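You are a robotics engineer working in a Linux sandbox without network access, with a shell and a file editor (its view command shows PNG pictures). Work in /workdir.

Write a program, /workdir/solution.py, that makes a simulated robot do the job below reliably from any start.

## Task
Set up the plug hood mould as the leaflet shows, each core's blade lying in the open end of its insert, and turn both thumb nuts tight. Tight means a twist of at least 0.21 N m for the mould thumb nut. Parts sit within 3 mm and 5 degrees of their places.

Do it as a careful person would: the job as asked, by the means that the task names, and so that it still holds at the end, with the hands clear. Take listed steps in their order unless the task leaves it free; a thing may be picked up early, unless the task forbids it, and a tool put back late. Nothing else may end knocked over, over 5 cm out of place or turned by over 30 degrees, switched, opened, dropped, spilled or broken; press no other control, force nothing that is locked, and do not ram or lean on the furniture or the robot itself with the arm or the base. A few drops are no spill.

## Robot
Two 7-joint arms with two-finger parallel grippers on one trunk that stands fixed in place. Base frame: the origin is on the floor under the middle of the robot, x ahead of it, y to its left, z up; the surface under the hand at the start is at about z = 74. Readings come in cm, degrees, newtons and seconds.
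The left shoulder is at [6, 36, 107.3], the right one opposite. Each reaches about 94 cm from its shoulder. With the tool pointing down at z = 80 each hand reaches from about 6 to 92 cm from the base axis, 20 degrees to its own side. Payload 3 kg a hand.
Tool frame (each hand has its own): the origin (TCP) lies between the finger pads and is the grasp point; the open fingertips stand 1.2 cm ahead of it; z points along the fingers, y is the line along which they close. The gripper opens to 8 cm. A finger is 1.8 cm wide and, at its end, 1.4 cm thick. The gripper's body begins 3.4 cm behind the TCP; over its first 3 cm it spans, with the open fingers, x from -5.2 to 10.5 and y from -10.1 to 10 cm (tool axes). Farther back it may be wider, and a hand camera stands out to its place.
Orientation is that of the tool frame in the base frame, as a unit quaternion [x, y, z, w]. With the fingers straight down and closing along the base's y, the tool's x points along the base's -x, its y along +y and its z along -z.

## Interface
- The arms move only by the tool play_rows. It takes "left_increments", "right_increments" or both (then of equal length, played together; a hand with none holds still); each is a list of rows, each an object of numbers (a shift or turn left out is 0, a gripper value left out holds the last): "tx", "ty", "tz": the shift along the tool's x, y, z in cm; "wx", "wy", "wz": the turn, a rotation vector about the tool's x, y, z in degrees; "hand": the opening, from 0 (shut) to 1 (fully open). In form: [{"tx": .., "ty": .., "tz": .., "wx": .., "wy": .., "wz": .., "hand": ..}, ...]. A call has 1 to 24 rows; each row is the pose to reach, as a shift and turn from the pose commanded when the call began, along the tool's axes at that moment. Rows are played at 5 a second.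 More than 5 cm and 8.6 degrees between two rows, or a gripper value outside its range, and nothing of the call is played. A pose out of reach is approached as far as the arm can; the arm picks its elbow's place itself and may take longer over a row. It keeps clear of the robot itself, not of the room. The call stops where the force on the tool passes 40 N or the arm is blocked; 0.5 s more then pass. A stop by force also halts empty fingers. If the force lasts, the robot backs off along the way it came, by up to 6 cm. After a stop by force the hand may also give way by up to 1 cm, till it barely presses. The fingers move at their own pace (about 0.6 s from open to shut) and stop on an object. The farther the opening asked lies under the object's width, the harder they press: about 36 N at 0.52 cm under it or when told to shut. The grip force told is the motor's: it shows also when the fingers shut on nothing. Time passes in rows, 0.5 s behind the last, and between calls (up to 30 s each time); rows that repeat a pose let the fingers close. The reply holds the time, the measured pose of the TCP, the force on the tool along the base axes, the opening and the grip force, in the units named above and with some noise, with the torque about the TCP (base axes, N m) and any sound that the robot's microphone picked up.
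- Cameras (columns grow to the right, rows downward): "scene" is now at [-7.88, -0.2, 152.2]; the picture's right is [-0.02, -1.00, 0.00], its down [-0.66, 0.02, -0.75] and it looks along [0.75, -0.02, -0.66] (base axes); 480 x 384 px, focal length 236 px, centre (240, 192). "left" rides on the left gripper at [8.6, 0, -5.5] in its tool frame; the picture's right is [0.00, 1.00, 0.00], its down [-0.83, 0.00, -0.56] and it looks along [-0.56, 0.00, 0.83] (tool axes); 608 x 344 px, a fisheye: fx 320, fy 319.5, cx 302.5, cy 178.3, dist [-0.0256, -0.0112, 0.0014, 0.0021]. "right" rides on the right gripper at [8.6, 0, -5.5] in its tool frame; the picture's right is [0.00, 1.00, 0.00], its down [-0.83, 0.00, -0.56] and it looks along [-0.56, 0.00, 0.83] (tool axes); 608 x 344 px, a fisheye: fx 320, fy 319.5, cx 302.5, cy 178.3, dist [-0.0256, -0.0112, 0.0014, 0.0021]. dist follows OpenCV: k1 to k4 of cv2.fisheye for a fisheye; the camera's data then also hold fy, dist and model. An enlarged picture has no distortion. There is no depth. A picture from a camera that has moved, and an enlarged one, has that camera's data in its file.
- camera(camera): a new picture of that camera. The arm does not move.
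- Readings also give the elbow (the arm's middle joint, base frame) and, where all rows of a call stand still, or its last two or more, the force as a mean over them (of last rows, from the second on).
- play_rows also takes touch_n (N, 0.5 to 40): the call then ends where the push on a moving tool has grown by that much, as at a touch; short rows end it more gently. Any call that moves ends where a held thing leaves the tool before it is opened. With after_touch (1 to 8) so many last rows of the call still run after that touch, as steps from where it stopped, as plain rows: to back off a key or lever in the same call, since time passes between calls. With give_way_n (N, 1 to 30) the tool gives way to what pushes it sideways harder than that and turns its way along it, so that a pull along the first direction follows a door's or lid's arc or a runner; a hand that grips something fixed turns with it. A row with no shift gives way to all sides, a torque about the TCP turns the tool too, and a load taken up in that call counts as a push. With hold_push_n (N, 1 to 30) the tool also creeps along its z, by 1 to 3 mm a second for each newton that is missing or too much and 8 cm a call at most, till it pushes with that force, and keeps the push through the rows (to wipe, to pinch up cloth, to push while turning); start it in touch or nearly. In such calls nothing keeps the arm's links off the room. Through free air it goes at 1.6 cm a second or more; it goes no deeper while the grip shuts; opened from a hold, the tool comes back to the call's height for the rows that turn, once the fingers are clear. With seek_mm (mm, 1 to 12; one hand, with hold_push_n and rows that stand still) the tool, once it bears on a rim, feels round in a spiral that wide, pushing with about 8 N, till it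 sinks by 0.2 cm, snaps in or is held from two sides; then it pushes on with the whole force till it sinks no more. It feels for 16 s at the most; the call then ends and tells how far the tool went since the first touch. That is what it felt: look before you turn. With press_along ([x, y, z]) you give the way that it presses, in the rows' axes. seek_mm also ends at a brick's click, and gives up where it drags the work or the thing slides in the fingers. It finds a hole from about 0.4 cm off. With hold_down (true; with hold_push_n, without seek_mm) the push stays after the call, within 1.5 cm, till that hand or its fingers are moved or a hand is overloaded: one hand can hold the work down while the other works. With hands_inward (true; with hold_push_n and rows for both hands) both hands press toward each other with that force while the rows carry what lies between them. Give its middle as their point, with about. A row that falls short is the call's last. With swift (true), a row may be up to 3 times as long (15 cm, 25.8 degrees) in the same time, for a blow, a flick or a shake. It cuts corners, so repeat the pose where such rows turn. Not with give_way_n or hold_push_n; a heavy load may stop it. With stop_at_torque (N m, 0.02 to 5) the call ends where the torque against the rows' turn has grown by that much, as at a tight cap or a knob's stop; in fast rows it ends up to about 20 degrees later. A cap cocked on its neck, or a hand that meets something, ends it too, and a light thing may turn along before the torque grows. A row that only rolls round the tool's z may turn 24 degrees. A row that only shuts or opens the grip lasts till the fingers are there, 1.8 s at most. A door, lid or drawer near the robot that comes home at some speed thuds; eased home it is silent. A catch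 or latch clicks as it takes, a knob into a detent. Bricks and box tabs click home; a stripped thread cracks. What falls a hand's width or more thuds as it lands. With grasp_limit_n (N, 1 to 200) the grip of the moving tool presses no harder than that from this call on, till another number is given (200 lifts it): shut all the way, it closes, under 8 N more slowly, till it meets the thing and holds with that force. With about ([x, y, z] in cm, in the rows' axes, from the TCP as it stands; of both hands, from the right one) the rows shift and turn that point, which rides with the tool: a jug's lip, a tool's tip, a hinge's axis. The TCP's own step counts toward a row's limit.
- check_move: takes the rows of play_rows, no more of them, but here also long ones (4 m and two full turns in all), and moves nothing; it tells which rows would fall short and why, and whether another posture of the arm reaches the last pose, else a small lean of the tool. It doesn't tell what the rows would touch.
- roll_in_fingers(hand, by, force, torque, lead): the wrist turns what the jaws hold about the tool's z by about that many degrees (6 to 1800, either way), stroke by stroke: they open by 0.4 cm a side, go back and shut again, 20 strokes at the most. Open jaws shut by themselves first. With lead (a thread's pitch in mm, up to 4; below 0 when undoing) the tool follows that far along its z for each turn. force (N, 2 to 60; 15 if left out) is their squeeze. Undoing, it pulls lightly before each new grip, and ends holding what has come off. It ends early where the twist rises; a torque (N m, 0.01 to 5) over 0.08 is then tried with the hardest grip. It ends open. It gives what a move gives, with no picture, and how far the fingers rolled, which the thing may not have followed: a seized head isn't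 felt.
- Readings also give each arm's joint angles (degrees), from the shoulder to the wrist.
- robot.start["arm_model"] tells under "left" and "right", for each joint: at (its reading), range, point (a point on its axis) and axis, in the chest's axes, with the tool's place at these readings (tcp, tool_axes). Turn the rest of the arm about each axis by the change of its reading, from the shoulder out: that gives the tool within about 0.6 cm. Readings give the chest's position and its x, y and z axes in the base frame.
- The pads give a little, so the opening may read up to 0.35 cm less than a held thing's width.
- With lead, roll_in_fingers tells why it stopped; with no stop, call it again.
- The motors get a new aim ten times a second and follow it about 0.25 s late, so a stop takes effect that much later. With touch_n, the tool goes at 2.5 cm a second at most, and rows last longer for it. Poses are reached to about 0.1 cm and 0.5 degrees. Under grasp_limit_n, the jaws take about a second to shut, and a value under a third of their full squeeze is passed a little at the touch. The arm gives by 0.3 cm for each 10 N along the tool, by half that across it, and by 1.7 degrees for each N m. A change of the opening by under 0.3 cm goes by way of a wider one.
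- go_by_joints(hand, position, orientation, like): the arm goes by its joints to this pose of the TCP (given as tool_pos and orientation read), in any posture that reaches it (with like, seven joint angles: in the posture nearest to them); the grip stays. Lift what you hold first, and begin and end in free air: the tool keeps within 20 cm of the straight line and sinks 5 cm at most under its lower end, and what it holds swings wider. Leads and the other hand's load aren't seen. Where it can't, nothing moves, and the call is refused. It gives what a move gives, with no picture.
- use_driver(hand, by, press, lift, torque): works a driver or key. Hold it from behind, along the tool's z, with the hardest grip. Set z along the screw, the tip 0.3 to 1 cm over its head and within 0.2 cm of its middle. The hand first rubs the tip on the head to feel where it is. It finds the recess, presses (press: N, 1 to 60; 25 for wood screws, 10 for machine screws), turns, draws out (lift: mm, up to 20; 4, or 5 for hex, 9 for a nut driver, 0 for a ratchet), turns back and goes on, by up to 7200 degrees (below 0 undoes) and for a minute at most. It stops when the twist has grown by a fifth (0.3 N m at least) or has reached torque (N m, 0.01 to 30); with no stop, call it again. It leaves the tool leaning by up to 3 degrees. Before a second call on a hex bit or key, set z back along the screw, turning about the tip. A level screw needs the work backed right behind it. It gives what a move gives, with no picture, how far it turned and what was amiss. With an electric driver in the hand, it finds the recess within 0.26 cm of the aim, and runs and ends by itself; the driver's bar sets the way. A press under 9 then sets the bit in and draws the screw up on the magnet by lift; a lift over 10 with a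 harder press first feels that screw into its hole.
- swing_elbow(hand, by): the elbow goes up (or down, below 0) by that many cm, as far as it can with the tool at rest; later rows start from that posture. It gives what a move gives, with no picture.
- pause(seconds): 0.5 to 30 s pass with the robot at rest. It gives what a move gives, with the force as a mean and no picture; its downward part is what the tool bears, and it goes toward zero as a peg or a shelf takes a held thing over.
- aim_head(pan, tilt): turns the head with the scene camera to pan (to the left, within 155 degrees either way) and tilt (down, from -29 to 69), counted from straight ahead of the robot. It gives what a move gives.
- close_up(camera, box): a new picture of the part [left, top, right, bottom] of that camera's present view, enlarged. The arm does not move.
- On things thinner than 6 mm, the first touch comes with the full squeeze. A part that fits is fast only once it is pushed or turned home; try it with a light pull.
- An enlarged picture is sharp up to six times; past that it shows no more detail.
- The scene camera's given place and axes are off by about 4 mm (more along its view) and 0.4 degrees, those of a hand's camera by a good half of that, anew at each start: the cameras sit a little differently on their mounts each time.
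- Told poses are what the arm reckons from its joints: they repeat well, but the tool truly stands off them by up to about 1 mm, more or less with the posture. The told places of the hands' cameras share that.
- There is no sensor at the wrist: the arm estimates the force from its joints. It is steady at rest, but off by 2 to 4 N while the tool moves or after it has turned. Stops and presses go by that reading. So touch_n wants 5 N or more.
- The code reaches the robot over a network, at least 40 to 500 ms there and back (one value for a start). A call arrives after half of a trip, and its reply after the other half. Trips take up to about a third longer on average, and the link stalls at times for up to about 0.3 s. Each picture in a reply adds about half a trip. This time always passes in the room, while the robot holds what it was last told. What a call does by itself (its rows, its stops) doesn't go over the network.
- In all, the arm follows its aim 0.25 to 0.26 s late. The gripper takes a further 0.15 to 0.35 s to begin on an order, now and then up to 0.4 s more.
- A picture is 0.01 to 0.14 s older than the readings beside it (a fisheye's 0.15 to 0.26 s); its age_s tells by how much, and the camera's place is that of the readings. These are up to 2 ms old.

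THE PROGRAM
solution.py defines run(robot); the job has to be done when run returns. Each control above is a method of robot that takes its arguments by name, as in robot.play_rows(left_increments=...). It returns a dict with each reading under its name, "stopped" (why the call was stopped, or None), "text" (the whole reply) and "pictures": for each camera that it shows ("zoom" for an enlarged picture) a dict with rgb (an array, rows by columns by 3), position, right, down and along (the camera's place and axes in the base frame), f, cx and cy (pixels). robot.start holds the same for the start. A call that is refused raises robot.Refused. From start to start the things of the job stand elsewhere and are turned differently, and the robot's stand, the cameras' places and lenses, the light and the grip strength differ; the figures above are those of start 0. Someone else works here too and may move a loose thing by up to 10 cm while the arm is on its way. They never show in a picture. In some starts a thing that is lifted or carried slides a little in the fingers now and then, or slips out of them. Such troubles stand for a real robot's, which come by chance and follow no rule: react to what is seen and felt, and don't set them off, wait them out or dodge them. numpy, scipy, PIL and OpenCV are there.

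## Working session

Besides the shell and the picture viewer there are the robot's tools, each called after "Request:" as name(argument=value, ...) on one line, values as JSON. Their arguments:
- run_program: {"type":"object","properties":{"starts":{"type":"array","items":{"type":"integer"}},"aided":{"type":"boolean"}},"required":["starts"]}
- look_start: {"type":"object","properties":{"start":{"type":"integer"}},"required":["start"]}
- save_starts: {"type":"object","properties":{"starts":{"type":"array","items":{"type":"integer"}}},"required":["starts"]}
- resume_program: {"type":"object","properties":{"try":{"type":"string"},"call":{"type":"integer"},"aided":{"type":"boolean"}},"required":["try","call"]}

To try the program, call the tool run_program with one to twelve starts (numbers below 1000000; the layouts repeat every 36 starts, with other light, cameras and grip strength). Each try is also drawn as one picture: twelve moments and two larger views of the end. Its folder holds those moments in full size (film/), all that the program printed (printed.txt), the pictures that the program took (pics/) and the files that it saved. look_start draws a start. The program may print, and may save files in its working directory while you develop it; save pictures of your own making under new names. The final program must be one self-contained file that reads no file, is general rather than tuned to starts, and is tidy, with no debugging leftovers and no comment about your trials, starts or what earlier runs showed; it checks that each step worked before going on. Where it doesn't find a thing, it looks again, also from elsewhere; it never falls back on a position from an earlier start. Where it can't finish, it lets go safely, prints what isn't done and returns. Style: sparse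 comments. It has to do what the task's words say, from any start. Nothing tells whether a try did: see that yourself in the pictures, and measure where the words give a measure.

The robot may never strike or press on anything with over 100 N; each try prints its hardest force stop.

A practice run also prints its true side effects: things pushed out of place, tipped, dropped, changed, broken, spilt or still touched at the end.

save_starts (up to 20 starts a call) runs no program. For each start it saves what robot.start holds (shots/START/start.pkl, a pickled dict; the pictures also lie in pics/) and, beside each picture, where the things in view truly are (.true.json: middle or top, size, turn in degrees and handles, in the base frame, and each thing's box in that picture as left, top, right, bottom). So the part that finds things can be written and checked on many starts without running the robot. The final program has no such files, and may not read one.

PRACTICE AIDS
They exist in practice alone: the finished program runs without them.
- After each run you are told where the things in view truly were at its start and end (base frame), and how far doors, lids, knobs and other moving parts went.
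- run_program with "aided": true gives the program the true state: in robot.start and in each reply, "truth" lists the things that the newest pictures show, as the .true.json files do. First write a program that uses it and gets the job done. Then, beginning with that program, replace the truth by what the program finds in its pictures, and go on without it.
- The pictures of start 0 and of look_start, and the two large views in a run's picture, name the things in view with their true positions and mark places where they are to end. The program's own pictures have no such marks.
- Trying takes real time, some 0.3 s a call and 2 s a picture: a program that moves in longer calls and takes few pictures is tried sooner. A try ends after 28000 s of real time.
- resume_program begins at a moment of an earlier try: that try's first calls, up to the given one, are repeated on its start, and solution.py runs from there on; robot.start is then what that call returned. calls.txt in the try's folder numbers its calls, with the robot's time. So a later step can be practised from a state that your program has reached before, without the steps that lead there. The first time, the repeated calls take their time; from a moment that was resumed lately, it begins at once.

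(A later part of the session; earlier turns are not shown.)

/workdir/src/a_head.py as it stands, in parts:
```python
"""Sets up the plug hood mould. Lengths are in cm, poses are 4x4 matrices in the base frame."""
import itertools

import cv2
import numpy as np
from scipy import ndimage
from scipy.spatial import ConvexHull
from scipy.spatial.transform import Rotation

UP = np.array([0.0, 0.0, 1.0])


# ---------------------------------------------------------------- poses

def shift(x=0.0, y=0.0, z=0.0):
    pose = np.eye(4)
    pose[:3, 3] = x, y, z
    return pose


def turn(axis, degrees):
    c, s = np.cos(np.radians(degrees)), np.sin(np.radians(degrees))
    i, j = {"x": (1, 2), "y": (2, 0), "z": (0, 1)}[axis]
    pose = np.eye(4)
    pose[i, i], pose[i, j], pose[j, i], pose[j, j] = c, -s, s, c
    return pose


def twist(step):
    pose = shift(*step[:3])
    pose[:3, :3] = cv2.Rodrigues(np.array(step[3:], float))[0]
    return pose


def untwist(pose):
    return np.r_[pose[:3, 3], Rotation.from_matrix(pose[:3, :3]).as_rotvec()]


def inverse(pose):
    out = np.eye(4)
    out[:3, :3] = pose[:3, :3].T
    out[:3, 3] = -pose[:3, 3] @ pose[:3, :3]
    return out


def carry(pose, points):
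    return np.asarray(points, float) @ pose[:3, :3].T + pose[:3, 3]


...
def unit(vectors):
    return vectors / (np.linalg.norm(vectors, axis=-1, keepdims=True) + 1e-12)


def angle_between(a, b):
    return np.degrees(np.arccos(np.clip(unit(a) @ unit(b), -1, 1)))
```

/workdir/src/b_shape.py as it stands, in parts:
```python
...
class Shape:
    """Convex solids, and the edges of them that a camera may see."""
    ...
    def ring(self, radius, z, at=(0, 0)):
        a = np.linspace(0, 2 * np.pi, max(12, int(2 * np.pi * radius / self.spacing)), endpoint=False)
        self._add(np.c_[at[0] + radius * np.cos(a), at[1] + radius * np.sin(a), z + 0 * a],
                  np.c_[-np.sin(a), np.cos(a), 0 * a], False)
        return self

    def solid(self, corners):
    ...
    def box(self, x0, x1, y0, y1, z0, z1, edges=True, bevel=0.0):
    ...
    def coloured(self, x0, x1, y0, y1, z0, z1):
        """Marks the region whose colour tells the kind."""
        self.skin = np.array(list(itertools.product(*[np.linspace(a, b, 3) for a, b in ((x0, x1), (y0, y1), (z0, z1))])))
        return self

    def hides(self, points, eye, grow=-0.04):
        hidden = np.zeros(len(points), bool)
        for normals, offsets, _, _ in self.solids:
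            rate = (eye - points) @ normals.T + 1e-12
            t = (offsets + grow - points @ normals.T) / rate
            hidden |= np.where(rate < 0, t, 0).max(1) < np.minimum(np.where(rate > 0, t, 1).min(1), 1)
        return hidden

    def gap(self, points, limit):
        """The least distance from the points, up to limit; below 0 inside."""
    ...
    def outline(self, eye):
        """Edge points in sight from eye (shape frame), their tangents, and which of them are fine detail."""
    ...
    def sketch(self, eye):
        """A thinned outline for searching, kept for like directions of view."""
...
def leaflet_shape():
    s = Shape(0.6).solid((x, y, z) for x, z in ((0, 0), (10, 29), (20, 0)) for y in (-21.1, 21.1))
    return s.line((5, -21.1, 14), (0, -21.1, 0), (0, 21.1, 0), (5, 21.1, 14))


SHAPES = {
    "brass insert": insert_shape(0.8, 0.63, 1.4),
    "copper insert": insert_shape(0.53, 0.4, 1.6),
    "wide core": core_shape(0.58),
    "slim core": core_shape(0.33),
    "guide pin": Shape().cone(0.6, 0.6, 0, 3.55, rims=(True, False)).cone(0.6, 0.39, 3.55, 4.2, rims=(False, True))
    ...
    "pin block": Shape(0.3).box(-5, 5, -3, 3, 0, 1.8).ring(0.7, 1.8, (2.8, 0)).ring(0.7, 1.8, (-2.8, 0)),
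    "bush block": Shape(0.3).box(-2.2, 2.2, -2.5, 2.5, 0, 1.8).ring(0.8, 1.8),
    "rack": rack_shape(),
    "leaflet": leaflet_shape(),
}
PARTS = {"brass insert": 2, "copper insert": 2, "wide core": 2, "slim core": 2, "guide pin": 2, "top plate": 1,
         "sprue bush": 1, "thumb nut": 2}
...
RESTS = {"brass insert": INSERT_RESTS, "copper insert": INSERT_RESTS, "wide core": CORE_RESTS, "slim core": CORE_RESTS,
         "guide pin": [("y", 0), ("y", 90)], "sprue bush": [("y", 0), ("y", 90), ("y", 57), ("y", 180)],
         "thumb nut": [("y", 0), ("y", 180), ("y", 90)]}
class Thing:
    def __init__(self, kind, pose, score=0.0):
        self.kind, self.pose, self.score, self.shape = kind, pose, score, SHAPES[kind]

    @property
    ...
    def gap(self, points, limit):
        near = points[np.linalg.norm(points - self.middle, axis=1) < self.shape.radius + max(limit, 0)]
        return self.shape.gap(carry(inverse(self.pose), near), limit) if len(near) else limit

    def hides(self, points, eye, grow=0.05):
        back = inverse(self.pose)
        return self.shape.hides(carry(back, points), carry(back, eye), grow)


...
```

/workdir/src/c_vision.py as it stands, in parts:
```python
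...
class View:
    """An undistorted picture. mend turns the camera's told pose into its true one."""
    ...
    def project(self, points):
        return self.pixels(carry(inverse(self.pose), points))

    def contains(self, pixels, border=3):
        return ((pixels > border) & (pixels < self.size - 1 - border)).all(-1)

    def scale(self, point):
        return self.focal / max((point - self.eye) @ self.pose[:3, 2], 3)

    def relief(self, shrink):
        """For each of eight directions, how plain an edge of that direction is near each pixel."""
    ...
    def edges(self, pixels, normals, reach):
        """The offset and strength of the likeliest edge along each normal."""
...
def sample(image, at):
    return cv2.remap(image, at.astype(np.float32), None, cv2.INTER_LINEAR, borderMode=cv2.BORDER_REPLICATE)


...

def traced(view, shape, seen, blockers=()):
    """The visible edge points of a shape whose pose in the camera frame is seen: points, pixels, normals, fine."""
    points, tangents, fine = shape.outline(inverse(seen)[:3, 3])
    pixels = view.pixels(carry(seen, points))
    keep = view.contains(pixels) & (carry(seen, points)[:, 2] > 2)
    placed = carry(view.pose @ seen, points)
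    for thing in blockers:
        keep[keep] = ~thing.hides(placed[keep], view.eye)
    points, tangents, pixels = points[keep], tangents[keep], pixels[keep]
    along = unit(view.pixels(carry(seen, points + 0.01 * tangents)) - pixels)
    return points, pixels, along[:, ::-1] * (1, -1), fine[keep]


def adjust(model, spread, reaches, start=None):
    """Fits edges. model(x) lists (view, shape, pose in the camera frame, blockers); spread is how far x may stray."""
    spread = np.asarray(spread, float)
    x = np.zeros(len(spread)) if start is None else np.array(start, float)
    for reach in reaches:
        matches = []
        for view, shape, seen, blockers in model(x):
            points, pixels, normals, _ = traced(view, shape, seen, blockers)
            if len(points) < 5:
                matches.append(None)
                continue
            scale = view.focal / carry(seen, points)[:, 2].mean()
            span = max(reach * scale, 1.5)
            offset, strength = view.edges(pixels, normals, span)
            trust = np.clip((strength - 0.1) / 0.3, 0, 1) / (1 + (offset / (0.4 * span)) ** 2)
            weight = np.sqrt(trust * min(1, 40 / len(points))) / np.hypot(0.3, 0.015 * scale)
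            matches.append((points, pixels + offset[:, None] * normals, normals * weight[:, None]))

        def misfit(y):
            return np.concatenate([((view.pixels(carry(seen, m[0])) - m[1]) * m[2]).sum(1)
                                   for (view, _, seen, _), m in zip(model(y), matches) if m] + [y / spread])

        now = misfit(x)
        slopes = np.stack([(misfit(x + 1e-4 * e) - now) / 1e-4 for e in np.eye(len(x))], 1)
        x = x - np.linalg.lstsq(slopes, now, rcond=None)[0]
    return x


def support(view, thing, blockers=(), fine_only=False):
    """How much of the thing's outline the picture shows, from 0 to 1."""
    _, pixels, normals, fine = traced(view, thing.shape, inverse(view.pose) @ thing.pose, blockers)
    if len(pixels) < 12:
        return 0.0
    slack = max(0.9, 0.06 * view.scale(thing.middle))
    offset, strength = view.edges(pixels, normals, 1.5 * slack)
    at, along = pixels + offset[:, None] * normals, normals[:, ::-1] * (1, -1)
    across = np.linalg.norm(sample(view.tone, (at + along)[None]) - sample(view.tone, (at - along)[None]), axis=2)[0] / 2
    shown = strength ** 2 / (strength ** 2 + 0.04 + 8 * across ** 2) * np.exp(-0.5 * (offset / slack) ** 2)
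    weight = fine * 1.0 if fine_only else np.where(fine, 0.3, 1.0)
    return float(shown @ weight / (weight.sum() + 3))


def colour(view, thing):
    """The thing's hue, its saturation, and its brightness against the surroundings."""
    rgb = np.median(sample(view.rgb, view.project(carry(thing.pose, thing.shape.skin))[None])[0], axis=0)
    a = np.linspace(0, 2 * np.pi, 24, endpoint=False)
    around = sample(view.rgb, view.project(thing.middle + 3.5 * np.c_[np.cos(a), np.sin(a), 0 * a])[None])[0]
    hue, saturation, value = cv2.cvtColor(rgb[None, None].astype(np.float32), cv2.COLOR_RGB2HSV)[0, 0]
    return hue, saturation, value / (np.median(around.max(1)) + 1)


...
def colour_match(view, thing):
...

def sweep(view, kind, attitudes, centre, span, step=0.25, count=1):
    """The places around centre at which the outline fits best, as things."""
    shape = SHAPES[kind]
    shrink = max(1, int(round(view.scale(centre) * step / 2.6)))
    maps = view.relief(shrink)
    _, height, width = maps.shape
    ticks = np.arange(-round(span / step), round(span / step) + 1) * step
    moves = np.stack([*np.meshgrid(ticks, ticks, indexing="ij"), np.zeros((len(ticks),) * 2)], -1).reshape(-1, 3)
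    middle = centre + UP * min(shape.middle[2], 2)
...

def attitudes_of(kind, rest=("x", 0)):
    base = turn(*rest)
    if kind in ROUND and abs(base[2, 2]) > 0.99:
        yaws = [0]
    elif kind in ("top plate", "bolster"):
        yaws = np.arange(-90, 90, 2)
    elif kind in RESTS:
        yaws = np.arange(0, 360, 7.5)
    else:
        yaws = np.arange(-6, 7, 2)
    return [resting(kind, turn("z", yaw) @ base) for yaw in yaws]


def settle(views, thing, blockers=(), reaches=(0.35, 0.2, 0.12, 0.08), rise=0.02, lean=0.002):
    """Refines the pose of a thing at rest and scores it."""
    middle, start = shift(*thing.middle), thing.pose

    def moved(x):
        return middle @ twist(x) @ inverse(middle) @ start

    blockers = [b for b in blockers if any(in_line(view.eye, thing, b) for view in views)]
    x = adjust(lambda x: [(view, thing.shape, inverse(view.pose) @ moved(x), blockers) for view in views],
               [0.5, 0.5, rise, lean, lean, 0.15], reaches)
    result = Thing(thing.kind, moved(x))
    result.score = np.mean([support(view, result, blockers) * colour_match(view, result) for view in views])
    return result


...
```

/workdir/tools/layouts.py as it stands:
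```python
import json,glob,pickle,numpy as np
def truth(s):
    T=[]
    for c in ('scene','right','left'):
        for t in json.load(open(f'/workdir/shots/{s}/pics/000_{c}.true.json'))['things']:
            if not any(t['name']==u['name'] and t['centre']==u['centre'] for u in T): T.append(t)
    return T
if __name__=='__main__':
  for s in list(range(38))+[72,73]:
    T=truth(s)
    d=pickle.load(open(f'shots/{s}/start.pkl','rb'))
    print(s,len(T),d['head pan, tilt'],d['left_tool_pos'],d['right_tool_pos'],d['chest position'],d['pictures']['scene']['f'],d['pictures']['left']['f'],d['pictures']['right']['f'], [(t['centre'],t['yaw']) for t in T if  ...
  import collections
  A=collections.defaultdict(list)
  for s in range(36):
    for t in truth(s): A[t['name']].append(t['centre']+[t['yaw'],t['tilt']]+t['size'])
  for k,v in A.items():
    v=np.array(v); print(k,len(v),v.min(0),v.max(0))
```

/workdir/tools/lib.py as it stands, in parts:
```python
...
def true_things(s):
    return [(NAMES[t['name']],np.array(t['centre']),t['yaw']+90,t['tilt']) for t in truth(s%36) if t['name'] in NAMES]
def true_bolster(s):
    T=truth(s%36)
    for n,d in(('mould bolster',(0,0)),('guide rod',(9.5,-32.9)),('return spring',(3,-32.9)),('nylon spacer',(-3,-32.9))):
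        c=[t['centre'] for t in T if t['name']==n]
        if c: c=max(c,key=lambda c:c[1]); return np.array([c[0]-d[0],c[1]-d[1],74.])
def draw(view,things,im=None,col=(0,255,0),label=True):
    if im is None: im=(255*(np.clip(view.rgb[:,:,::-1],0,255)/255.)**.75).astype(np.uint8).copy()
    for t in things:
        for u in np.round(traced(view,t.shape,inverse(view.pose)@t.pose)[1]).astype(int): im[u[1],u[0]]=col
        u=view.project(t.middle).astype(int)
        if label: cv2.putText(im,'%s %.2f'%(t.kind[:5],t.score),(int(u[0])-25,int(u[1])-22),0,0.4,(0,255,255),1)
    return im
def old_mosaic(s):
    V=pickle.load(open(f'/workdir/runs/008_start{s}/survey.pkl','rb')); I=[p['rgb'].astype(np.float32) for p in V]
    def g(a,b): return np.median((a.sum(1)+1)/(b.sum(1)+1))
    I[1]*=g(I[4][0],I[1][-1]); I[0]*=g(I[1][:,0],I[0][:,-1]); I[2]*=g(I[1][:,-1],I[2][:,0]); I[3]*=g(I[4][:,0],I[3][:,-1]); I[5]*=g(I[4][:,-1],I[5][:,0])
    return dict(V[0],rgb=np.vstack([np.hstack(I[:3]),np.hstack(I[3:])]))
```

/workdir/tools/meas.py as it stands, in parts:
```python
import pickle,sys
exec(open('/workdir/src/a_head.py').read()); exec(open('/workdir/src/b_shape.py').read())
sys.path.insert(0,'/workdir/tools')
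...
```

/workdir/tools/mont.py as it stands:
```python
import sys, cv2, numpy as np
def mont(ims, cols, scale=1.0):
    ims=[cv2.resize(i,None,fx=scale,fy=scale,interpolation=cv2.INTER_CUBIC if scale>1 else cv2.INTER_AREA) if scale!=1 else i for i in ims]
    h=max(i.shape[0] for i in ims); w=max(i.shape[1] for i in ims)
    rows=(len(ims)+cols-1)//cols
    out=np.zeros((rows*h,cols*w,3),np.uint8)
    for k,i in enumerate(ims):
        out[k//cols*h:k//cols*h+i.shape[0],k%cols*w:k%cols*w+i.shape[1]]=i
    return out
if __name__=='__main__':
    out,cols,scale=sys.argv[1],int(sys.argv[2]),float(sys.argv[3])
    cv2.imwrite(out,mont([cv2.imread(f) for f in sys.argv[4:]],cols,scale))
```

```bash
cd /workdir && python3 - <<'E'
import re
p='src/a_head.py'; s=open(p).read()
s=s.replace('''import itertools

import cv2
import numpy as np
from scipy import ndimage
''','''import itertools
from collections import Counter, namedtuple

import cv2
import numpy as np
from scipy.optimize import least_squares
''')
s=s.replace('''UP = np.array([0.0, 0.0, 1.0])
''','''UP = np.array([0.0, 0.0, 1.0])
BENCH_HEIGHT = 74.0


class Setback(Exception):
    """A step did not work out."""
''')
s+='''def separation(a, b):
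    """The distance and the angle between two poses."""
    step = untwist(inverse(a) @ b)
    return np.linalg.norm(step[:3]), np.degrees(np.linalg.norm(step[3:]))


def swing(a, b):
    """The least rotation vector that turns direction a into b."""
    return unit(np.cross(a, b)) * np.radians(angle_between(a, b))


def about(point, motion):
    return shift(*point) @ motion @ shift(*-np.asarray(point))


def grid(*axes):
    return np.stack(np.meshgrid(*axes, indexing="ij"), -1).reshape(-1, len(axes)).astype(float)


'''
open(p,'w').write(s)

p='src/b_shape.py'; s=open(p).read()
s=s.replace('''Shape(0.3).box(-2.2, 2.2, -2.5, 2.5, 0, 1.8).ring(0.8, 1.8)''','''Shape(0.3).box(-2.5, 2.5, -2.5, 2.5, 0, 1.6).ring(0.75, 1.6)''')
s=re.sub(r'def leaflet_shape\(\):.*?\n\n\n','',s,flags=re.S)
s=s.replace('''    "leaflet": leaflet_shape(),''','''    "leaflet": Shape().solid((x, y, z) for x, z in ((0, 0), (14.9, 25.8), (15.5, 0)) for y in (-21.1, 21.1)),''')
s=s.replace('''self.skin = np.array(list(itertools.product(*[np.linspace(a, b, 3) for a, b in ((x0, x1), (y0, y1), (z0, z1))])))''','''self.skin = grid(np.linspace(x0, x1, 3), np.linspace(y0, y1, 3), np.linspace(z0, z1, 3))''')
s=s.replace('''        self.kind, self.pose, self.score, self.shape = kind, pose, score, SHAPES[kind]
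''','''        self.kind, self.pose, self.shape = kind, pose, SHAPES[kind]
        self.score, self.evidence = score, 0.0
''')
open(p,'w').write(s)

p='src/c_vision.py'; s=open(p).read()
a=s.index('def traced('); b=s.index('def adjust(')
s=s[:a]+'''def traced(view, shape, seen, blockers=()):
    """The visible edges of a shape whose pose in the camera frame is seen: points, pixels, normals, lengths, fine."""
    points, tangents, fine = shape.outline(inverse(seen)[:3, 3])
    pixels = view.pixels(carry(seen, points))
    keep = view.contains(pixels) & (carry(seen, points)[:, 2] > 2)
    placed = carry(view.pose @ seen, points)
    for thing in blockers:
        keep[keep] = ~thing.hides(placed[keep], view.eye)
    points, tangents, pixels = points[keep], tangents[keep], pixels[keep]
    along = (view.pixels(carry(seen, points + 0.01 * tangents)) - pixels) / 0.01
    lengths = shape.spacing * np.linalg.norm(along, axis=1) * carry(seen, points)[:, 2] / view.focal
    return points, pixels, unit(along)[:, ::-1] * (1, -1), lengths, fine[keep]


'''+s[b:]
s=s.replace("points, pixels, normals, _ = traced(view, shape, seen, blockers)","points, pixels, normals, _, _ = traced(view, shape, seen, blockers)")
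a=s.index('def support('); b=s.index('def colour(')
s=s[:a]+'''def support(view, thing, blockers=()):
    """The share of the thing's outline that the picture shows, and the length of edges that the thing explains."""
    _, pixels, normals, lengths, fine = traced(view, thing.shape, inverse(view.pose) @ thing.pose, blockers)
    if len(pixels) < 12:
        return np.zeros(2)
    slack = max(0.9, 0.06 * view.scale(thing.middle))
    offset, strength = view.edges(pixels, normals, 1.5 * slack)
    at, along = pixels + offset[:, None] * normals, normals[:, ::-1] * (1, -1)
    across = np.linalg.norm(sample(view.tone, (at + along)[None]) - sample(view.tone, (at - along)[None]), axis=2)[0] / 2
    shown = strength ** 2 / (strength ** 2 + 0.04 + 8 * across ** 2) * np.exp(-0.5 * (offset / slack) ** 2)
    weight = np.where(fine, 0.3, 1.0) * lengths
    return np.array([shown @ weight / (weight.sum() + 0.4), (shown - 0.22) @ lengths])


'''+s[b:]
a=s.index('def sweep('); b=s.index('def attitudes_of(')
s=s[:a]+'''def sweep(view, kind, poses, moves, step, count=1):
    """Tries every pose with every shift, step apart. Gives the few best as things."""
    shape = SHAPES[kind]
    middle = carry(poses[len(poses) // 2], shape.middle) - UP * max(shape.middle[2] - 2.2, 0)
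    shrink = max(1, int(round(view.scale(middle) * step / 2.6)))
    maps = view.relief(shrink)
    _, height, width = maps.shape
    moves = moves[view.contains(view.project(middle + moves))]
    if not len(moves):
        return []
    slides = np.round((view.project(middle + moves) - view.project(middle)) / shrink).astype(np.int32)
    best, which = np.zeros(len(slides)), np.zeros(len(slides), int)
    for i, pose in enumerate(poses):
        seen = inverse(view.pose) @ pose
        points, tangents = shape.sketch(inverse(seen)[:3, 3])
        pixels = view.pixels(carry(seen, points))
        along = view.pixels(carry(seen, points + 0.01 * tangents)) - pixels
        layer = np.round(np.arctan2(-along[:, 0], along[:, 1]) * 8 / np.pi).astype(np.int32) % 8
        u, v = np.round((pixels + 0.5) / shrink - 0.5).astype(np.int32).T
        index = np.clip(v[:, None] + slides[:, 1], 0, height - 1) * width + np.clip(u[:, None] + slides[:, 0], 0, width - 1)
        score = maps.take(index + (layer * height * width)[:, None]).sum(0, dtype=np.int32) / (255 * len(u))
        which[score > best] = i
        best = np.maximum(best, score)
    found = []
    while len(found) < count and best.max() > 0:
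        i = best.argmax()
        found.append(Thing(kind, shift(*moves[i]) @ poses[which[i]], best[i]))
        best[np.linalg.norm(moves - moves[i], axis=1) < 0.8] = 0
    return found


def sweep_around(view, kind, attitudes, centre, span, step=0.25, count=1):
    ticks = np.arange(-round(span / step), round(span / step) + 1) * step
    return sweep(view, kind, [shift(*centre) @ attitude for attitude in attitudes], grid(ticks, ticks, [0]), step, count)


'''+s[b:]
s=s.replace('''    middle, start = shift(*thing.middle), thing.pose

    def moved(x):
        return middle @ twist(x) @ inverse(middle) @ start
''','''    middle = thing.middle

    def moved(x):
        return about(middle, twist(x)) @ thing.pose
''')
s=s.replace('''    result.score = np.mean([support(view, result, blockers) * colour_match(view, result) for view in views])
''','''    result.score, result.evidence = np.mean([support(v, result, blockers) * colour_match(v, result) for v in views], 0)
''')
open(p,'w').write(s)
E
cat > src/d_find.py <<'E'
# ---------------------------------------------------------------- searching

COARSE = (0.8, 0.5, 0.3, 0.2, 0.1)


def best_of(things, count):
    return sorted(things, key=lambda thing: -thing.score)[:count]


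def scan(view, kind, attitudes, centre, half, step=0.25):
    """Likely places within a rectangle on a level surface."""
    cell = min(24 * step, max(half))
    cells = grid(*[(np.arange(np.ceil(h / cell)) - (np.ceil(h / cell) - 1) / 2) * 2 * cell for h in half], [0])
    return [thing for at in cells for thing in sweep_around(view, kind, attitudes, centre + at, cell, step, 3)]


def find_fixture(view, kind, yaws, centre, half, least=0.33, **freedom):
    rough = scan(view, kind, [turn("z", yaw) for yaw in yaws], centre, half, 0.5 if max(half) > 5 else 0.25)
    found = best_of([settle([view], thing, reaches=COARSE, **freedom) for thing in best_of(rough, 4)], 1)
    return found[0] if found and found[0].score > least else None


def find_leaflets(view, bolster):
    """The leaflets are the white sheets that lean back behind the work."""
    white = cv2.dilate(view.rgb.min(2), np.ones((3, 3)))
    white = np.minimum(white / np.percentile(white, 97), 0.8)
    slope = turn("y", 30)
    across, up = np.linspace(-20, 20, 14), np.linspace(1, 12, 6)
    inside = carry(slope, np.vstack([grid([0], across, [0.3, 2.5, 6, 12]), grid([0], [-20.7, 20.7], up)]))
    outside = np.vstack([grid([-0.5], across, [0]), carry(slope, grid([0], [-21.4, 21.4], up))])
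    places = grid(np.arange(12, 42, 0.4), np.arange(-75, 40, 0.4), [0])
    inner, outer = (sample(white, view.project(carry(bolster.pose, places[:, None] + points))).mean(1)
                    for points in (inside, outside))
    contrast, found = inner - 0.6 * outer, []
    while contrast.max() > 0.42 and len(found) < 2:
        place = places[contrast.argmax()]
        found.append(Thing("leaflet", bolster.pose @ shift(*place), contrast.max()))
        contrast[np.abs(places[:, 1] - place[1]) < 42] = 0
    return found


def overlap(a, b):
    if np.linalg.norm(a.middle - b.middle) > a.shape.radius + b.shape.radius:
        return False
    return any(one.gap(carry(other.pose, np.vstack([other.shape.points, other.shape.skin])), 0) < -0.25
               for one, other in ((a, b), (b, a)))


def candidates(view, kind, rests, centre, half, known, count=8):
    """Fitted guesses for a part on a level surface, clear of the known things."""
    found = []
    for rest in rests:
        rough = best_of(scan(view, kind, attitudes_of(kind, rest), centre, half), 60)
        for thing in rough:
            thing.score *= colour_match(view, thing)
        free = (thing for thing in best_of(rough, 60) if not any(overlap(thing, other) for other in known))
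        found += [settle([view], thing, known) for thing in itertools.islice(free, count)]
    return found


def choose(found, wanted, least):
    """The most plausible of the guesses: none in another's place, and no more of a kind than are wanted."""
    chosen = []
    for thing in sorted(found, key=lambda t: -t.evidence * t.score * (1 if t.tilt < 10 else 0.75)):
        if (thing.score > least and sum(other.kind == thing.kind for other in chosen) < wanted[thing.kind]
                and not any(overlap(thing, other) for other in chosen)):
            chosen.append(thing)
    return chosen


def calibrate(views, sightings, bolster, mount_spread, bolster_spread):
    """The error of a camera's mount and the bolster's pose, from views and where each of them put the bolster."""
    spread, corners = np.r_[mount_spread, bolster_spread], bolster.shape.corners[:8]

    def model(x):
        return [(view, bolster.shape, inverse(view.told @ twist(x[:6])) @ bolster.pose @ twist(x[6:]), ()) for view in views]

    def misfit(x):
        return np.concatenate([(view.pixels(carry(seen, corners)) - view.project(carry(sighting.pose, corners))).ravel()
                               for (view, _, seen, _), sighting in zip(model(x), sightings)] + [3 * x / spread])

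    x = adjust(model, spread, (0.25, 0.15, 0.1, 0.07), least_squares(misfit, np.zeros(12), x_scale=spread).x)
    return twist(x[:6]), Thing("bolster", bolster.pose @ twist(x[6:]))


E
cat > tmp/t1.py <<'E'
exec(open('/workdir/tools/lib.py').read())
for s in range(int(sys.argv[1]),12,2):
    t0=time.time(); v=View(old_mosaic(s)); B=true_bolster(s)
    b=find_fixture(v,'bolster',range(-30,31,2),np.array([66,0,74.]),(24,36),rise=.5)
    mend,b=calibrate([v],[b],Thing('bolster',shift(*B)),[.4,.4,.6,.007,.007,.007],[1e-3]*3+[1e-4]*3); v.pose=v.told@mend
    fx=[b]+find_leaflets(v,b)+[find_fixture(v,k,range(-6,7,2),B+(8,-5,0),(24,48)) for k in('pin block','bush block','rack')]
    print(s,[(t.kind,(t.pose[:2,3]-B[:2]).round(1).tolist(),round(float(t.score),2)) for t in fx[1:]],round(time.time()-t0,1))
    TT=true_things(s); al=[]
    for k in PARTS:
        al+=candidates(v,k,RESTS.get(k,[('x',0)])[:2 if k in('guide pin','sprue bush') else 1],B+(-2,0,0),(30,42),fx)
    ch=choose(al,PARTS,.3); got=set(); line=''
    for r in ch:
        dd,j=min((np.linalg.norm(r.middle[:2]-u[1][:2]),j) for j,u in enumerate(TT))
        ok=dd<.5 and TT[j][0]==r.kind and abs(r.tilt-TT[j][3])<20
        line+=' %s%.2f/%.0f'%(r.kind[:2],r.score,r.evidence)
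        if ok: got.add(j)
        else: print('   FALSE',r.kind,r.middle-B,round(r.tilt),round(r.score,2),round(r.evidence,1),TT[j][0],round(dd,1))
    print('  ',line,round(time.time()-t0,1))
    for j,u in enumerate(TT):
        if j not in got: print('   MISS',u[0],u[1]-B,[(round(r.score,2),round(r.evidence,1)) for r in al if r.kind==u[0] and np.linalg.norm(r.middle[:2]-u[1][:2])<.5])
E
export OMP_NUM_THREADS=1; python3 tmp/t1.py 0 > tmp/o0 2>&1 & OMP_NUM_THREADS=1 python3 tmp/t1.py 1 > tmp/o1 2>&1; wait; cat tmp/o0 tmp/o1
```

```text
0 [('leaflet', [24.8, -0.2], 0.49), ('leaflet', [24.8, -58.6], 0.45), ('pin block', [15.0, 19.7], 0.82), ('bush block', [14.4, -19.7], 0.87), ('rack', [7.3, -35.8], 0.45)] 1.1
    to0.88/64 sl0.80/13 sl0.74/14 co0.70/14 sp0.77/11 br0.67/11 wi0.64/12 th0.74/9 th0.73/9 wi0.57/9 gu0.67/5 br0.45/6 gu0.62/4 co0.44/5 11.0
Traceback (most recent call last):
  File "/workdir/tmp/t1.py", line 7, in <module>
    print(s,[(t.kind,(t.pose[:2,3]-B[:2]).round(1).tolist(),round(float(t.score),2)) for t in fx[1:]],round(time.time()-t0,1))
              ^^^^^^
AttributeError: 'NoneType' object has no attribute 'kind'
1 [('leaflet', [24.8, 0.2], 0.5), ('pin block', [14.9, 19.7], 0.83), ('bush block', [14.4, -19.7], 0.88), ('rack', [7.1, -35.7], 0.52)] 1.1
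    to0.90/67 sl0.81/16 sp0.78/12 sl0.71/12 wi0.72/12 wi0.67/12 co0.63/10 br0.58/9 th0.69/8 th0.68/8 gu0.70/4 co0.44/7 gu0.66/4 br0.43/5 11.5
3 [('leaflet', [24.8, -0.6], 0.49), ('leaflet', [24.8, -58.6], 0.44), ('pin block', [14.9, 19.7], 0.78), ('bush block', [14.4, -19.7], 0.84), ('rack', [6.9, -35.6], 0.46)] 0.9
    to0.84/61 sl0.75/13 sl0.70/12 sp0.72/10 co0.67/10 co0.65/10 wi0.64/10 wi0.62/9 th0.71/8 br0.59/9 br0.60/9 th0.59/6 gu0.68/4 gu0.58/4 11.0
Traceback (most recent call last):
  File "/workdir/tmp/t1.py", line 7, in <module>
    print(s,[(t.kind,(t.pose[:2,3]-B[:2]).round(1).tolist(),round(float(t.score),2)) for t in fx[1:]],round(time.time()-t0,1))
              ^^^^^^
AttributeError: 'NoneType' object has no attribute 'kind'
```

```bash
cd /workdir && export OMP_NUM_THREADS=1; sed -i 's/contrast, found = inner - 0.6 \* outer, \[\]/contrast, found = inner - outer, []/; s/while contrast.max() > 0.42 and/while contrast.max() > 0.1 and/' src/d_find.py; cat > tmp/t3.py <<'E'
exec(open('/workdir/tools/lib.py').read())
for s in range(12):
    t0=time.time(); v=View(old_mosaic(s)); B=true_bolster(s)
    b=find_fixture(v,'bolster',range(-30,31,2),np.array([66,0,74.]),(24,36),rise=.5)
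    mend,b=calibrate([v],[b],Thing('bolster',shift(*B)),[.4,.4,.6,.007,.007,.007],[1e-3]*3+[1e-4]*3); v.pose=v.told@mend
    fx=[b]+find_leaflets(v,b)+[find_fixture(v,k,range(-6,7,2),B+(8,-5,0),(24,48),0) for k in('pin block','bush block','rack')]
    print(s,[(t.kind,(t.pose[:2,3]-B[:2]).round(1).tolist(),round(float(t.score),2)) for t in fx[1:]],round(time.time()-t0,1))
    if s==2: cv2.imwrite('tmp/a.png',cv2.resize(draw(v,fx[3:])[20:470,950:1440],None,fx=2,fy=2))
E
python3 tmp/t3.py
```

```text
0 [('leaflet', [24.8, -0.2], 0.34), ('leaflet', [24.8, -58.6], 0.29), ('pin block', [15.0, 19.7], 0.82), ('bush block', [14.4, -19.7], 0.87), ('rack', [7.3, -35.8], 0.45)] 0.9
1 [('leaflet', [24.8, 0.2], 0.36), ('leaflet', [24.8, -61.8], 0.23), ('pin block', [14.9, 19.7], 0.83), ('bush block', [14.4, -19.7], 0.88), ('rack', [7.0, -35.6], 0.62)] 0.8
2 [('leaflet', [24.8, -0.2], 0.34), ('leaflet', [25.2, -58.6], 0.27), ('pin block', [15.0, 19.7], 0.81), ('bush block', [14.5, -19.7], 0.89), ('rack', [7.9, -36.4], 0.2)] 0.8
3 [('leaflet', [24.8, -0.6], 0.34), ('leaflet', [24.8, -58.6], 0.28), ('pin block', [14.9, 19.7], 0.78), ('bush block', [14.4, -19.7], 0.84), ('rack', [7.0, -35.7], 0.57)] 0.9
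4 [('leaflet', [24.0, -2.2], 0.34), ('leaflet', [25.2, -62.6], 0.22), ('pin block', [15.0, 19.7], 0.84), ('bush block', [14.4, -19.7], 0.87), ('rack', [7.0, -35.7], 0.61)] 0.8
5 [('leaflet', [24.8, 0.2], 0.34), ('leaflet', [24.8, -58.2], 0.22), ('pin block', [15.0, 19.7], 0.84), ('bush block', [14.5, -19.7], 0.89), ('rack', [8.0, -36.3], 0.29)] 0.9
6 [('leaflet', [24.4, -0.6], 0.35), ('leaflet', [25.2, -58.6], 0.25), ('pin block', [15.0, 19.8], 0.81), ('bush block', [11.2, -21.3], 0.9), ('rack', [8.0, -36.3], 0.29)] 0.8
7 [('leaflet', [24.0, 1.4], 0.35), ('leaflet', [24.8, -58.2], 0.23), ('pin block', [15.0, 19.7], 0.78), ('bush block', [14.4, -19.7], 0.9), ('rack', [6.9, -35.6], 0.53)] 0.8
8 [('leaflet', [24.8, -0.2], 0.33), ('leaflet', [24.8, -58.2], 0.24), ('pin block', [14.9, 19.7], 0.74), ('bush block', [14.4, -19.7], 0.9), ('rack', [7.0, -35.7], 0.6)] 0.8
9 [('leaflet', [24.8, -0.2], 0.35), ('leaflet', [24.8, -58.6], 0.24), ('pin block', [14.9, 19.6], 0.74), ('bush block', [14.4, -19.7], 0.85), ('rack', [8.2, -36.4], 0.28)] 0.8
10 [('leaflet', [24.8, -0.2], 0.36), ('leaflet', [25.2, -58.6], 0.24), ('pin block', [15.0, 19.6], 0.78), ('bush block', [14.5, -19.7], 0.85), ('rack', [7.0, -35.7], 0.63)] 0.8
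11 [('leaflet', [24.8, -0.2], 0.33), ('leaflet', [25.2, -63.0], 0.21), ('pin block', [15.0, 19.7], 0.82), ('bush block', [14.4, -19.7], 0.88), ('rack', [7.0, -35.7], 0.6)] 0.9
```

View /workdir/tmp/a.png

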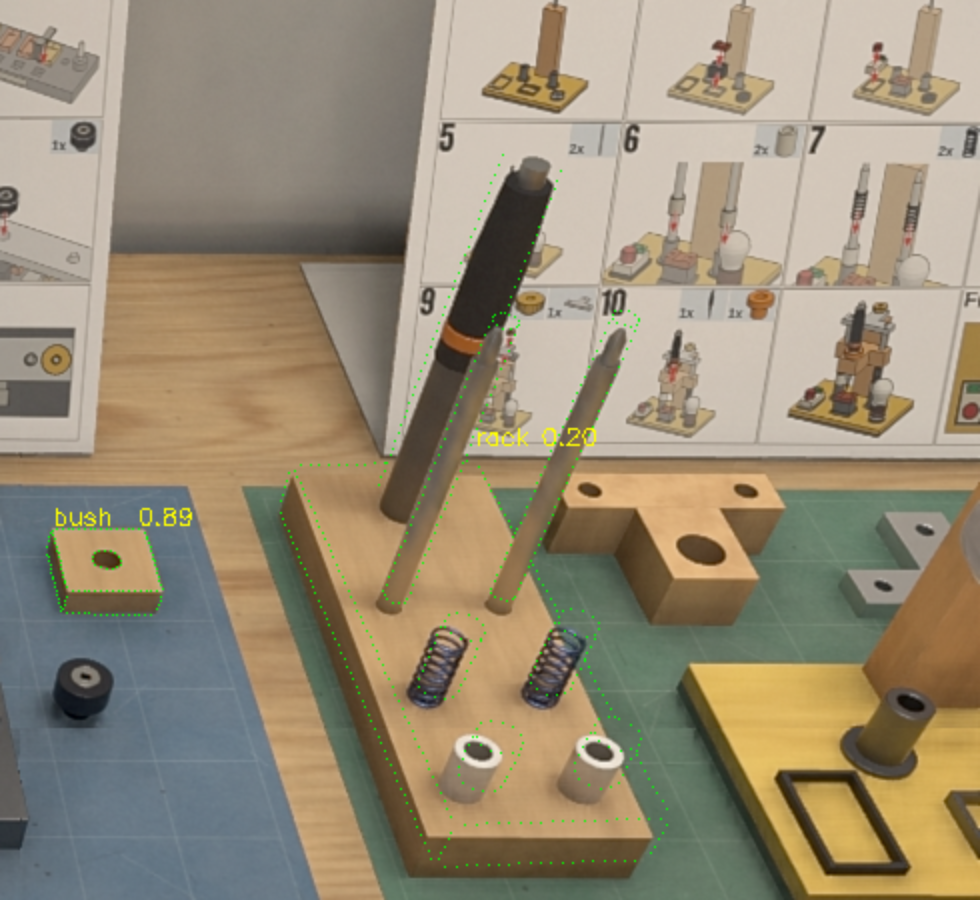

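```bash
cd /workdir && export OMP_NUM_THREADS=1; python3 - <<'E'
p='src/d_find.py'; s=open(p).read()
a=s.index('def find_fixture('); b=s.index('def overlap(')
s=s[:a]+'''def find_fixture(view, kind, yaws, centre, half, least=0.33, **freedom):
    attitudes = [turn("z", yaw) for yaw in yaws]
    rough = best_of(scan(view, kind, attitudes, centre, half, 0.5), 3)
    nearer = [thing for r in rough for thing in sweep_around(view, kind, attitudes, r.pose[:3, 3], 2.5, count=2)]
    found = best_of([settle([view], thing, reaches=COARSE, **freedom) for thing in best_of(nearer, 4)], 1)
    return found[0] if found and found[0].score > least else None


def find_leaflets(view, bolster):
    """The leaflets are the white sheets that lean back behind the work."""
    white = cv2.morphologyEx(view.rgb.min(2), cv2.MORPH_CLOSE, np.ones((5, 5)))
    white /= np.percentile(white, 97)
    slope, across, up = turn("y", 30), np.linspace(-20, 20, 14), np.linspace(0.5, 12, 7)
    inside = carry(slope, np.vstack([grid([0], across, [0.35]), grid([0], [-20.65, 20.65], up)]))
    outside = np.vstack([grid([-0.5], across, [0]), carry(slope, grid([0], [-21.35, 21.35], up))])
    places = grid(np.arange(12, 42, 0.4), np.arange(-75, 40, 0.4), [0])
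    inner, outer = (sample(white, view.project(carry(bolster.pose, places[:, None] + p))) for p in (inside, outside))
    contrast, found = np.clip((inner - outer) / 0.15, -1, 1).mean(1) * np.median(inner, axis=1), []
    while contrast.max() > 0.5 and len(found) < 2:
        place = places[contrast.argmax()]
        found.append(Thing("leaflet", bolster.pose @ shift(*place), contrast.max()))
        contrast[np.abs(places[:, 1] - place[1]) < 42] = 0
    return found


'''+s[b:]
s=s.replace("COARSE = (0.8, 0.5, 0.3, 0.2, 0.1)","COARSE = (0.5, 0.35, 0.25, 0.15, 0.1)")
open(p,'w').write(s)
E
python3 tmp/t3.py;  python3 tmp/t1.py 0 > tmp/o0 2>&1 & OMP_NUM_THREADS=1 python3 tmp/t1.py 1 > tmp/o1 2>&1; wait; cat tmp/o0 tmp/o1 | grep -v leaflet
```

```text
0 [('leaflet', [25.2, -0.2], 0.82), ('leaflet', [25.2, -58.6], 0.71), ('pin block', [15.0, 19.7], 0.82), ('bush block', [14.4, -19.7], 0.87), ('rack', [6.9, -35.6], 0.63)] 1.0
1 [('leaflet', [25.6, 0.2], 0.83), ('pin block', [14.9, 19.7], 0.83), ('bush block', [14.4, -19.6], 0.88), ('rack', [7.0, -35.6], 0.63)] 0.8
2 [('leaflet', [25.6, -0.2], 0.83), ('leaflet', [25.2, -58.6], 0.63), ('pin block', [15.0, 19.7], 0.81), ('bush block', [14.5, -19.7], 0.89), ('rack', [6.9, -35.7], 0.6)] 0.8
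3 [('leaflet', [24.8, -0.2], 0.83), ('leaflet', [25.2, -58.6], 0.76), ('pin block', [14.9, 19.7], 0.79), ('bush block', [14.4, -19.7], 0.84), ('rack', [6.9, -35.6], 0.61)] 0.8
4 [('leaflet', [24.4, -2.2], 0.83), ('leaflet', [25.6, -59.0], 0.51), ('pin block', [15.0, 19.7], 0.84), ('bush block', [14.4, -19.7], 0.87), ('rack', [6.9, -35.6], 0.62)] 0.9
5 [('leaflet', [25.2, -0.2], 0.87), ('leaflet', [25.2, -58.6], 0.65), ('pin block', [15.0, 19.7], 0.84), ('bush block', [14.5, -19.7], 0.89), ('rack', [6.9, -35.6], 0.66)] 0.9
6 [('leaflet', [24.4, -0.6], 0.83), ('leaflet', [24.8, -58.2], 0.65), ('pin block', [15.0, 19.7], 0.81), ('bush block', [11.2, -21.3], 0.9), ('rack', [6.9, -35.6], 0.62)] 0.9
7 [('leaflet', [24.4, 1.4], 0.83), ('leaflet', [25.6, -58.6], 0.53), ('pin block', [15.0, 19.7], 0.77), ('bush block', [14.4, -19.7], 0.9), ('rack', [6.9, -35.6], 0.63)] 0.9
8 [('leaflet', [25.6, -0.2], 0.83), ('leaflet', [25.2, -58.6], 0.57), ('pin block', [14.9, 19.7], 0.74), ('bush block', [14.4, -19.7], 0.9), ('rack', [7.0, -35.7], 0.62)] 0.9
9 [('leaflet', [25.6, -0.2], 0.8), ('leaflet', [24.8, -58.6], 0.55), ('pin block', [14.9, 19.6], 0.73), ('bush block', [14.4, -19.7], 0.85), ('rack', [6.9, -35.7], 0.62)] 0.9
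10 [('leaflet', [25.2, -0.2], 0.83), ('leaflet', [25.6, -59.0], 0.56), ('pin block', [15.0, 19.6], 0.78), ('bush block', [14.5, -19.7], 0.85), ('rack', [6.9, -35.6], 0.67)] 0.9
11 [('leaflet', [25.6, -0.2], 0.81), ('leaflet', [25.6, -58.6], 0.51), ('pin block', [15.0, 19.7], 0.82), ('bush block', [14.4, -19.7], 0.88), ('rack', [6.9, -35.6], 0.61)] 0.9
    to0.88/64 sl0.80/13 sl0.74/14 co0.70/14 sp0.77/11 br0.67/11 wi0.63/12 th0.74/9 th0.73/9 wi0.57/9 gu0.67/5 gu0.62/4 br0.45/6 co0.44/5 9.8
    to0.84/61 co0.70/14 sl0.72/11 sl0.67/11 sp0.70/10 wi0.63/10 th0.71/9 wi0.57/9 br0.56/9 th0.64/7 br0.53/8 co0.47/6 gu0.64/4 gu0.58/4 9.6
    to0.88/63 sp0.81/12 sl0.75/13 co0.71/13 sl0.72/12 wi0.68/11 co0.66/10 th0.73/8 wi0.64/9 th0.71/8 br0.59/9 br0.54/7 gu0.69/5 gu0.66/5 9.7
    to0.88/66 sl0.76/14 co0.70/13 sl0.75/12 wi0.69/12 wi0.68/11 co0.59/11 br0.60/10 th0.72/8 br0.56/10 th0.67/8 gu0.72/5 gu0.68/5 sp0.53/5 9.9
    to0.89/65 sl0.72/12 co0.67/12 sl0.70/11 sp0.71/10 wi0.62/11 co0.63/9 th0.68/8 th0.67/8 br0.56/9 br0.57/8 wi0.55/8 gu0.70/5 gu0.65/5 10.2
    to0.91/66 sl0.75/13 br0.71/13 sp0.75/11 br0.67/12 co0.70/11 sl0.69/11 wi0.65/11 th0.74/8 co0.64/9 wi0.58/10 th0.69/8 gu0.73/5 gu0.67/4 10.2
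    to0.90/67 sl0.81/16 sp0.78/12 sl0.71/12 wi0.71/12 wi0.68/12 co0.63/10 br0.58/9 th0.69/8 th0.68/8 gu0.70/4 co0.43/7 gu0.66/4 br0.43/5 9.7
    to0.84/61 sl0.75/12 sl0.70/12 sp0.72/10 co0.67/10 co0.65/10 wi0.64/10 wi0.62/9 th0.71/8 br0.59/9 br0.60/9 th0.59/6 gu0.68/4 gu0.58/4 9.8
    to0.89/66 sl0.76/13 sp0.79/12 sl0.75/12 wi0.71/13 wi0.67/12 br0.62/12 co0.64/10 th0.73/9 co0.62/9 br0.59/8 th0.62/7 gu0.69/5 gu0.63/4 9.6
    to0.88/63 co0.72/13 sl0.68/11 co0.66/11 sp0.70/10 wi0.62/10 sl0.63/10 th0.73/8 th0.72/8 wi0.60/9 br0.61/9 br0.57/8 gu0.70/5 gu0.68/5 10.0
    to0.90/70 co0.67/13 co0.68/12 sl0.70/10 sp0.68/9 th0.70/8 sl0.61/8 wi0.56/9 wi0.56/9 th0.67/7 br0.52/9 br0.56/7 gu0.69/5 gu0.69/5 9.9
   FALSE guide pin [20.86 29.81  0.6 ] 90 0.55 3.2 guide pin 1.3
    to0.89/66 wi0.77/16 sl0.70/12 br0.67/12 wi0.67/11 sp0.67/9 br0.59/10 co0.63/9 co0.56/10 th0.68/8 sl0.57/9 th0.67/7 gu0.67/5 gu0.55/3 9.9
   MISS guide pin [7.3 3.4 2.1] [(np.float64(0.46), np.float64(2.2))]
```

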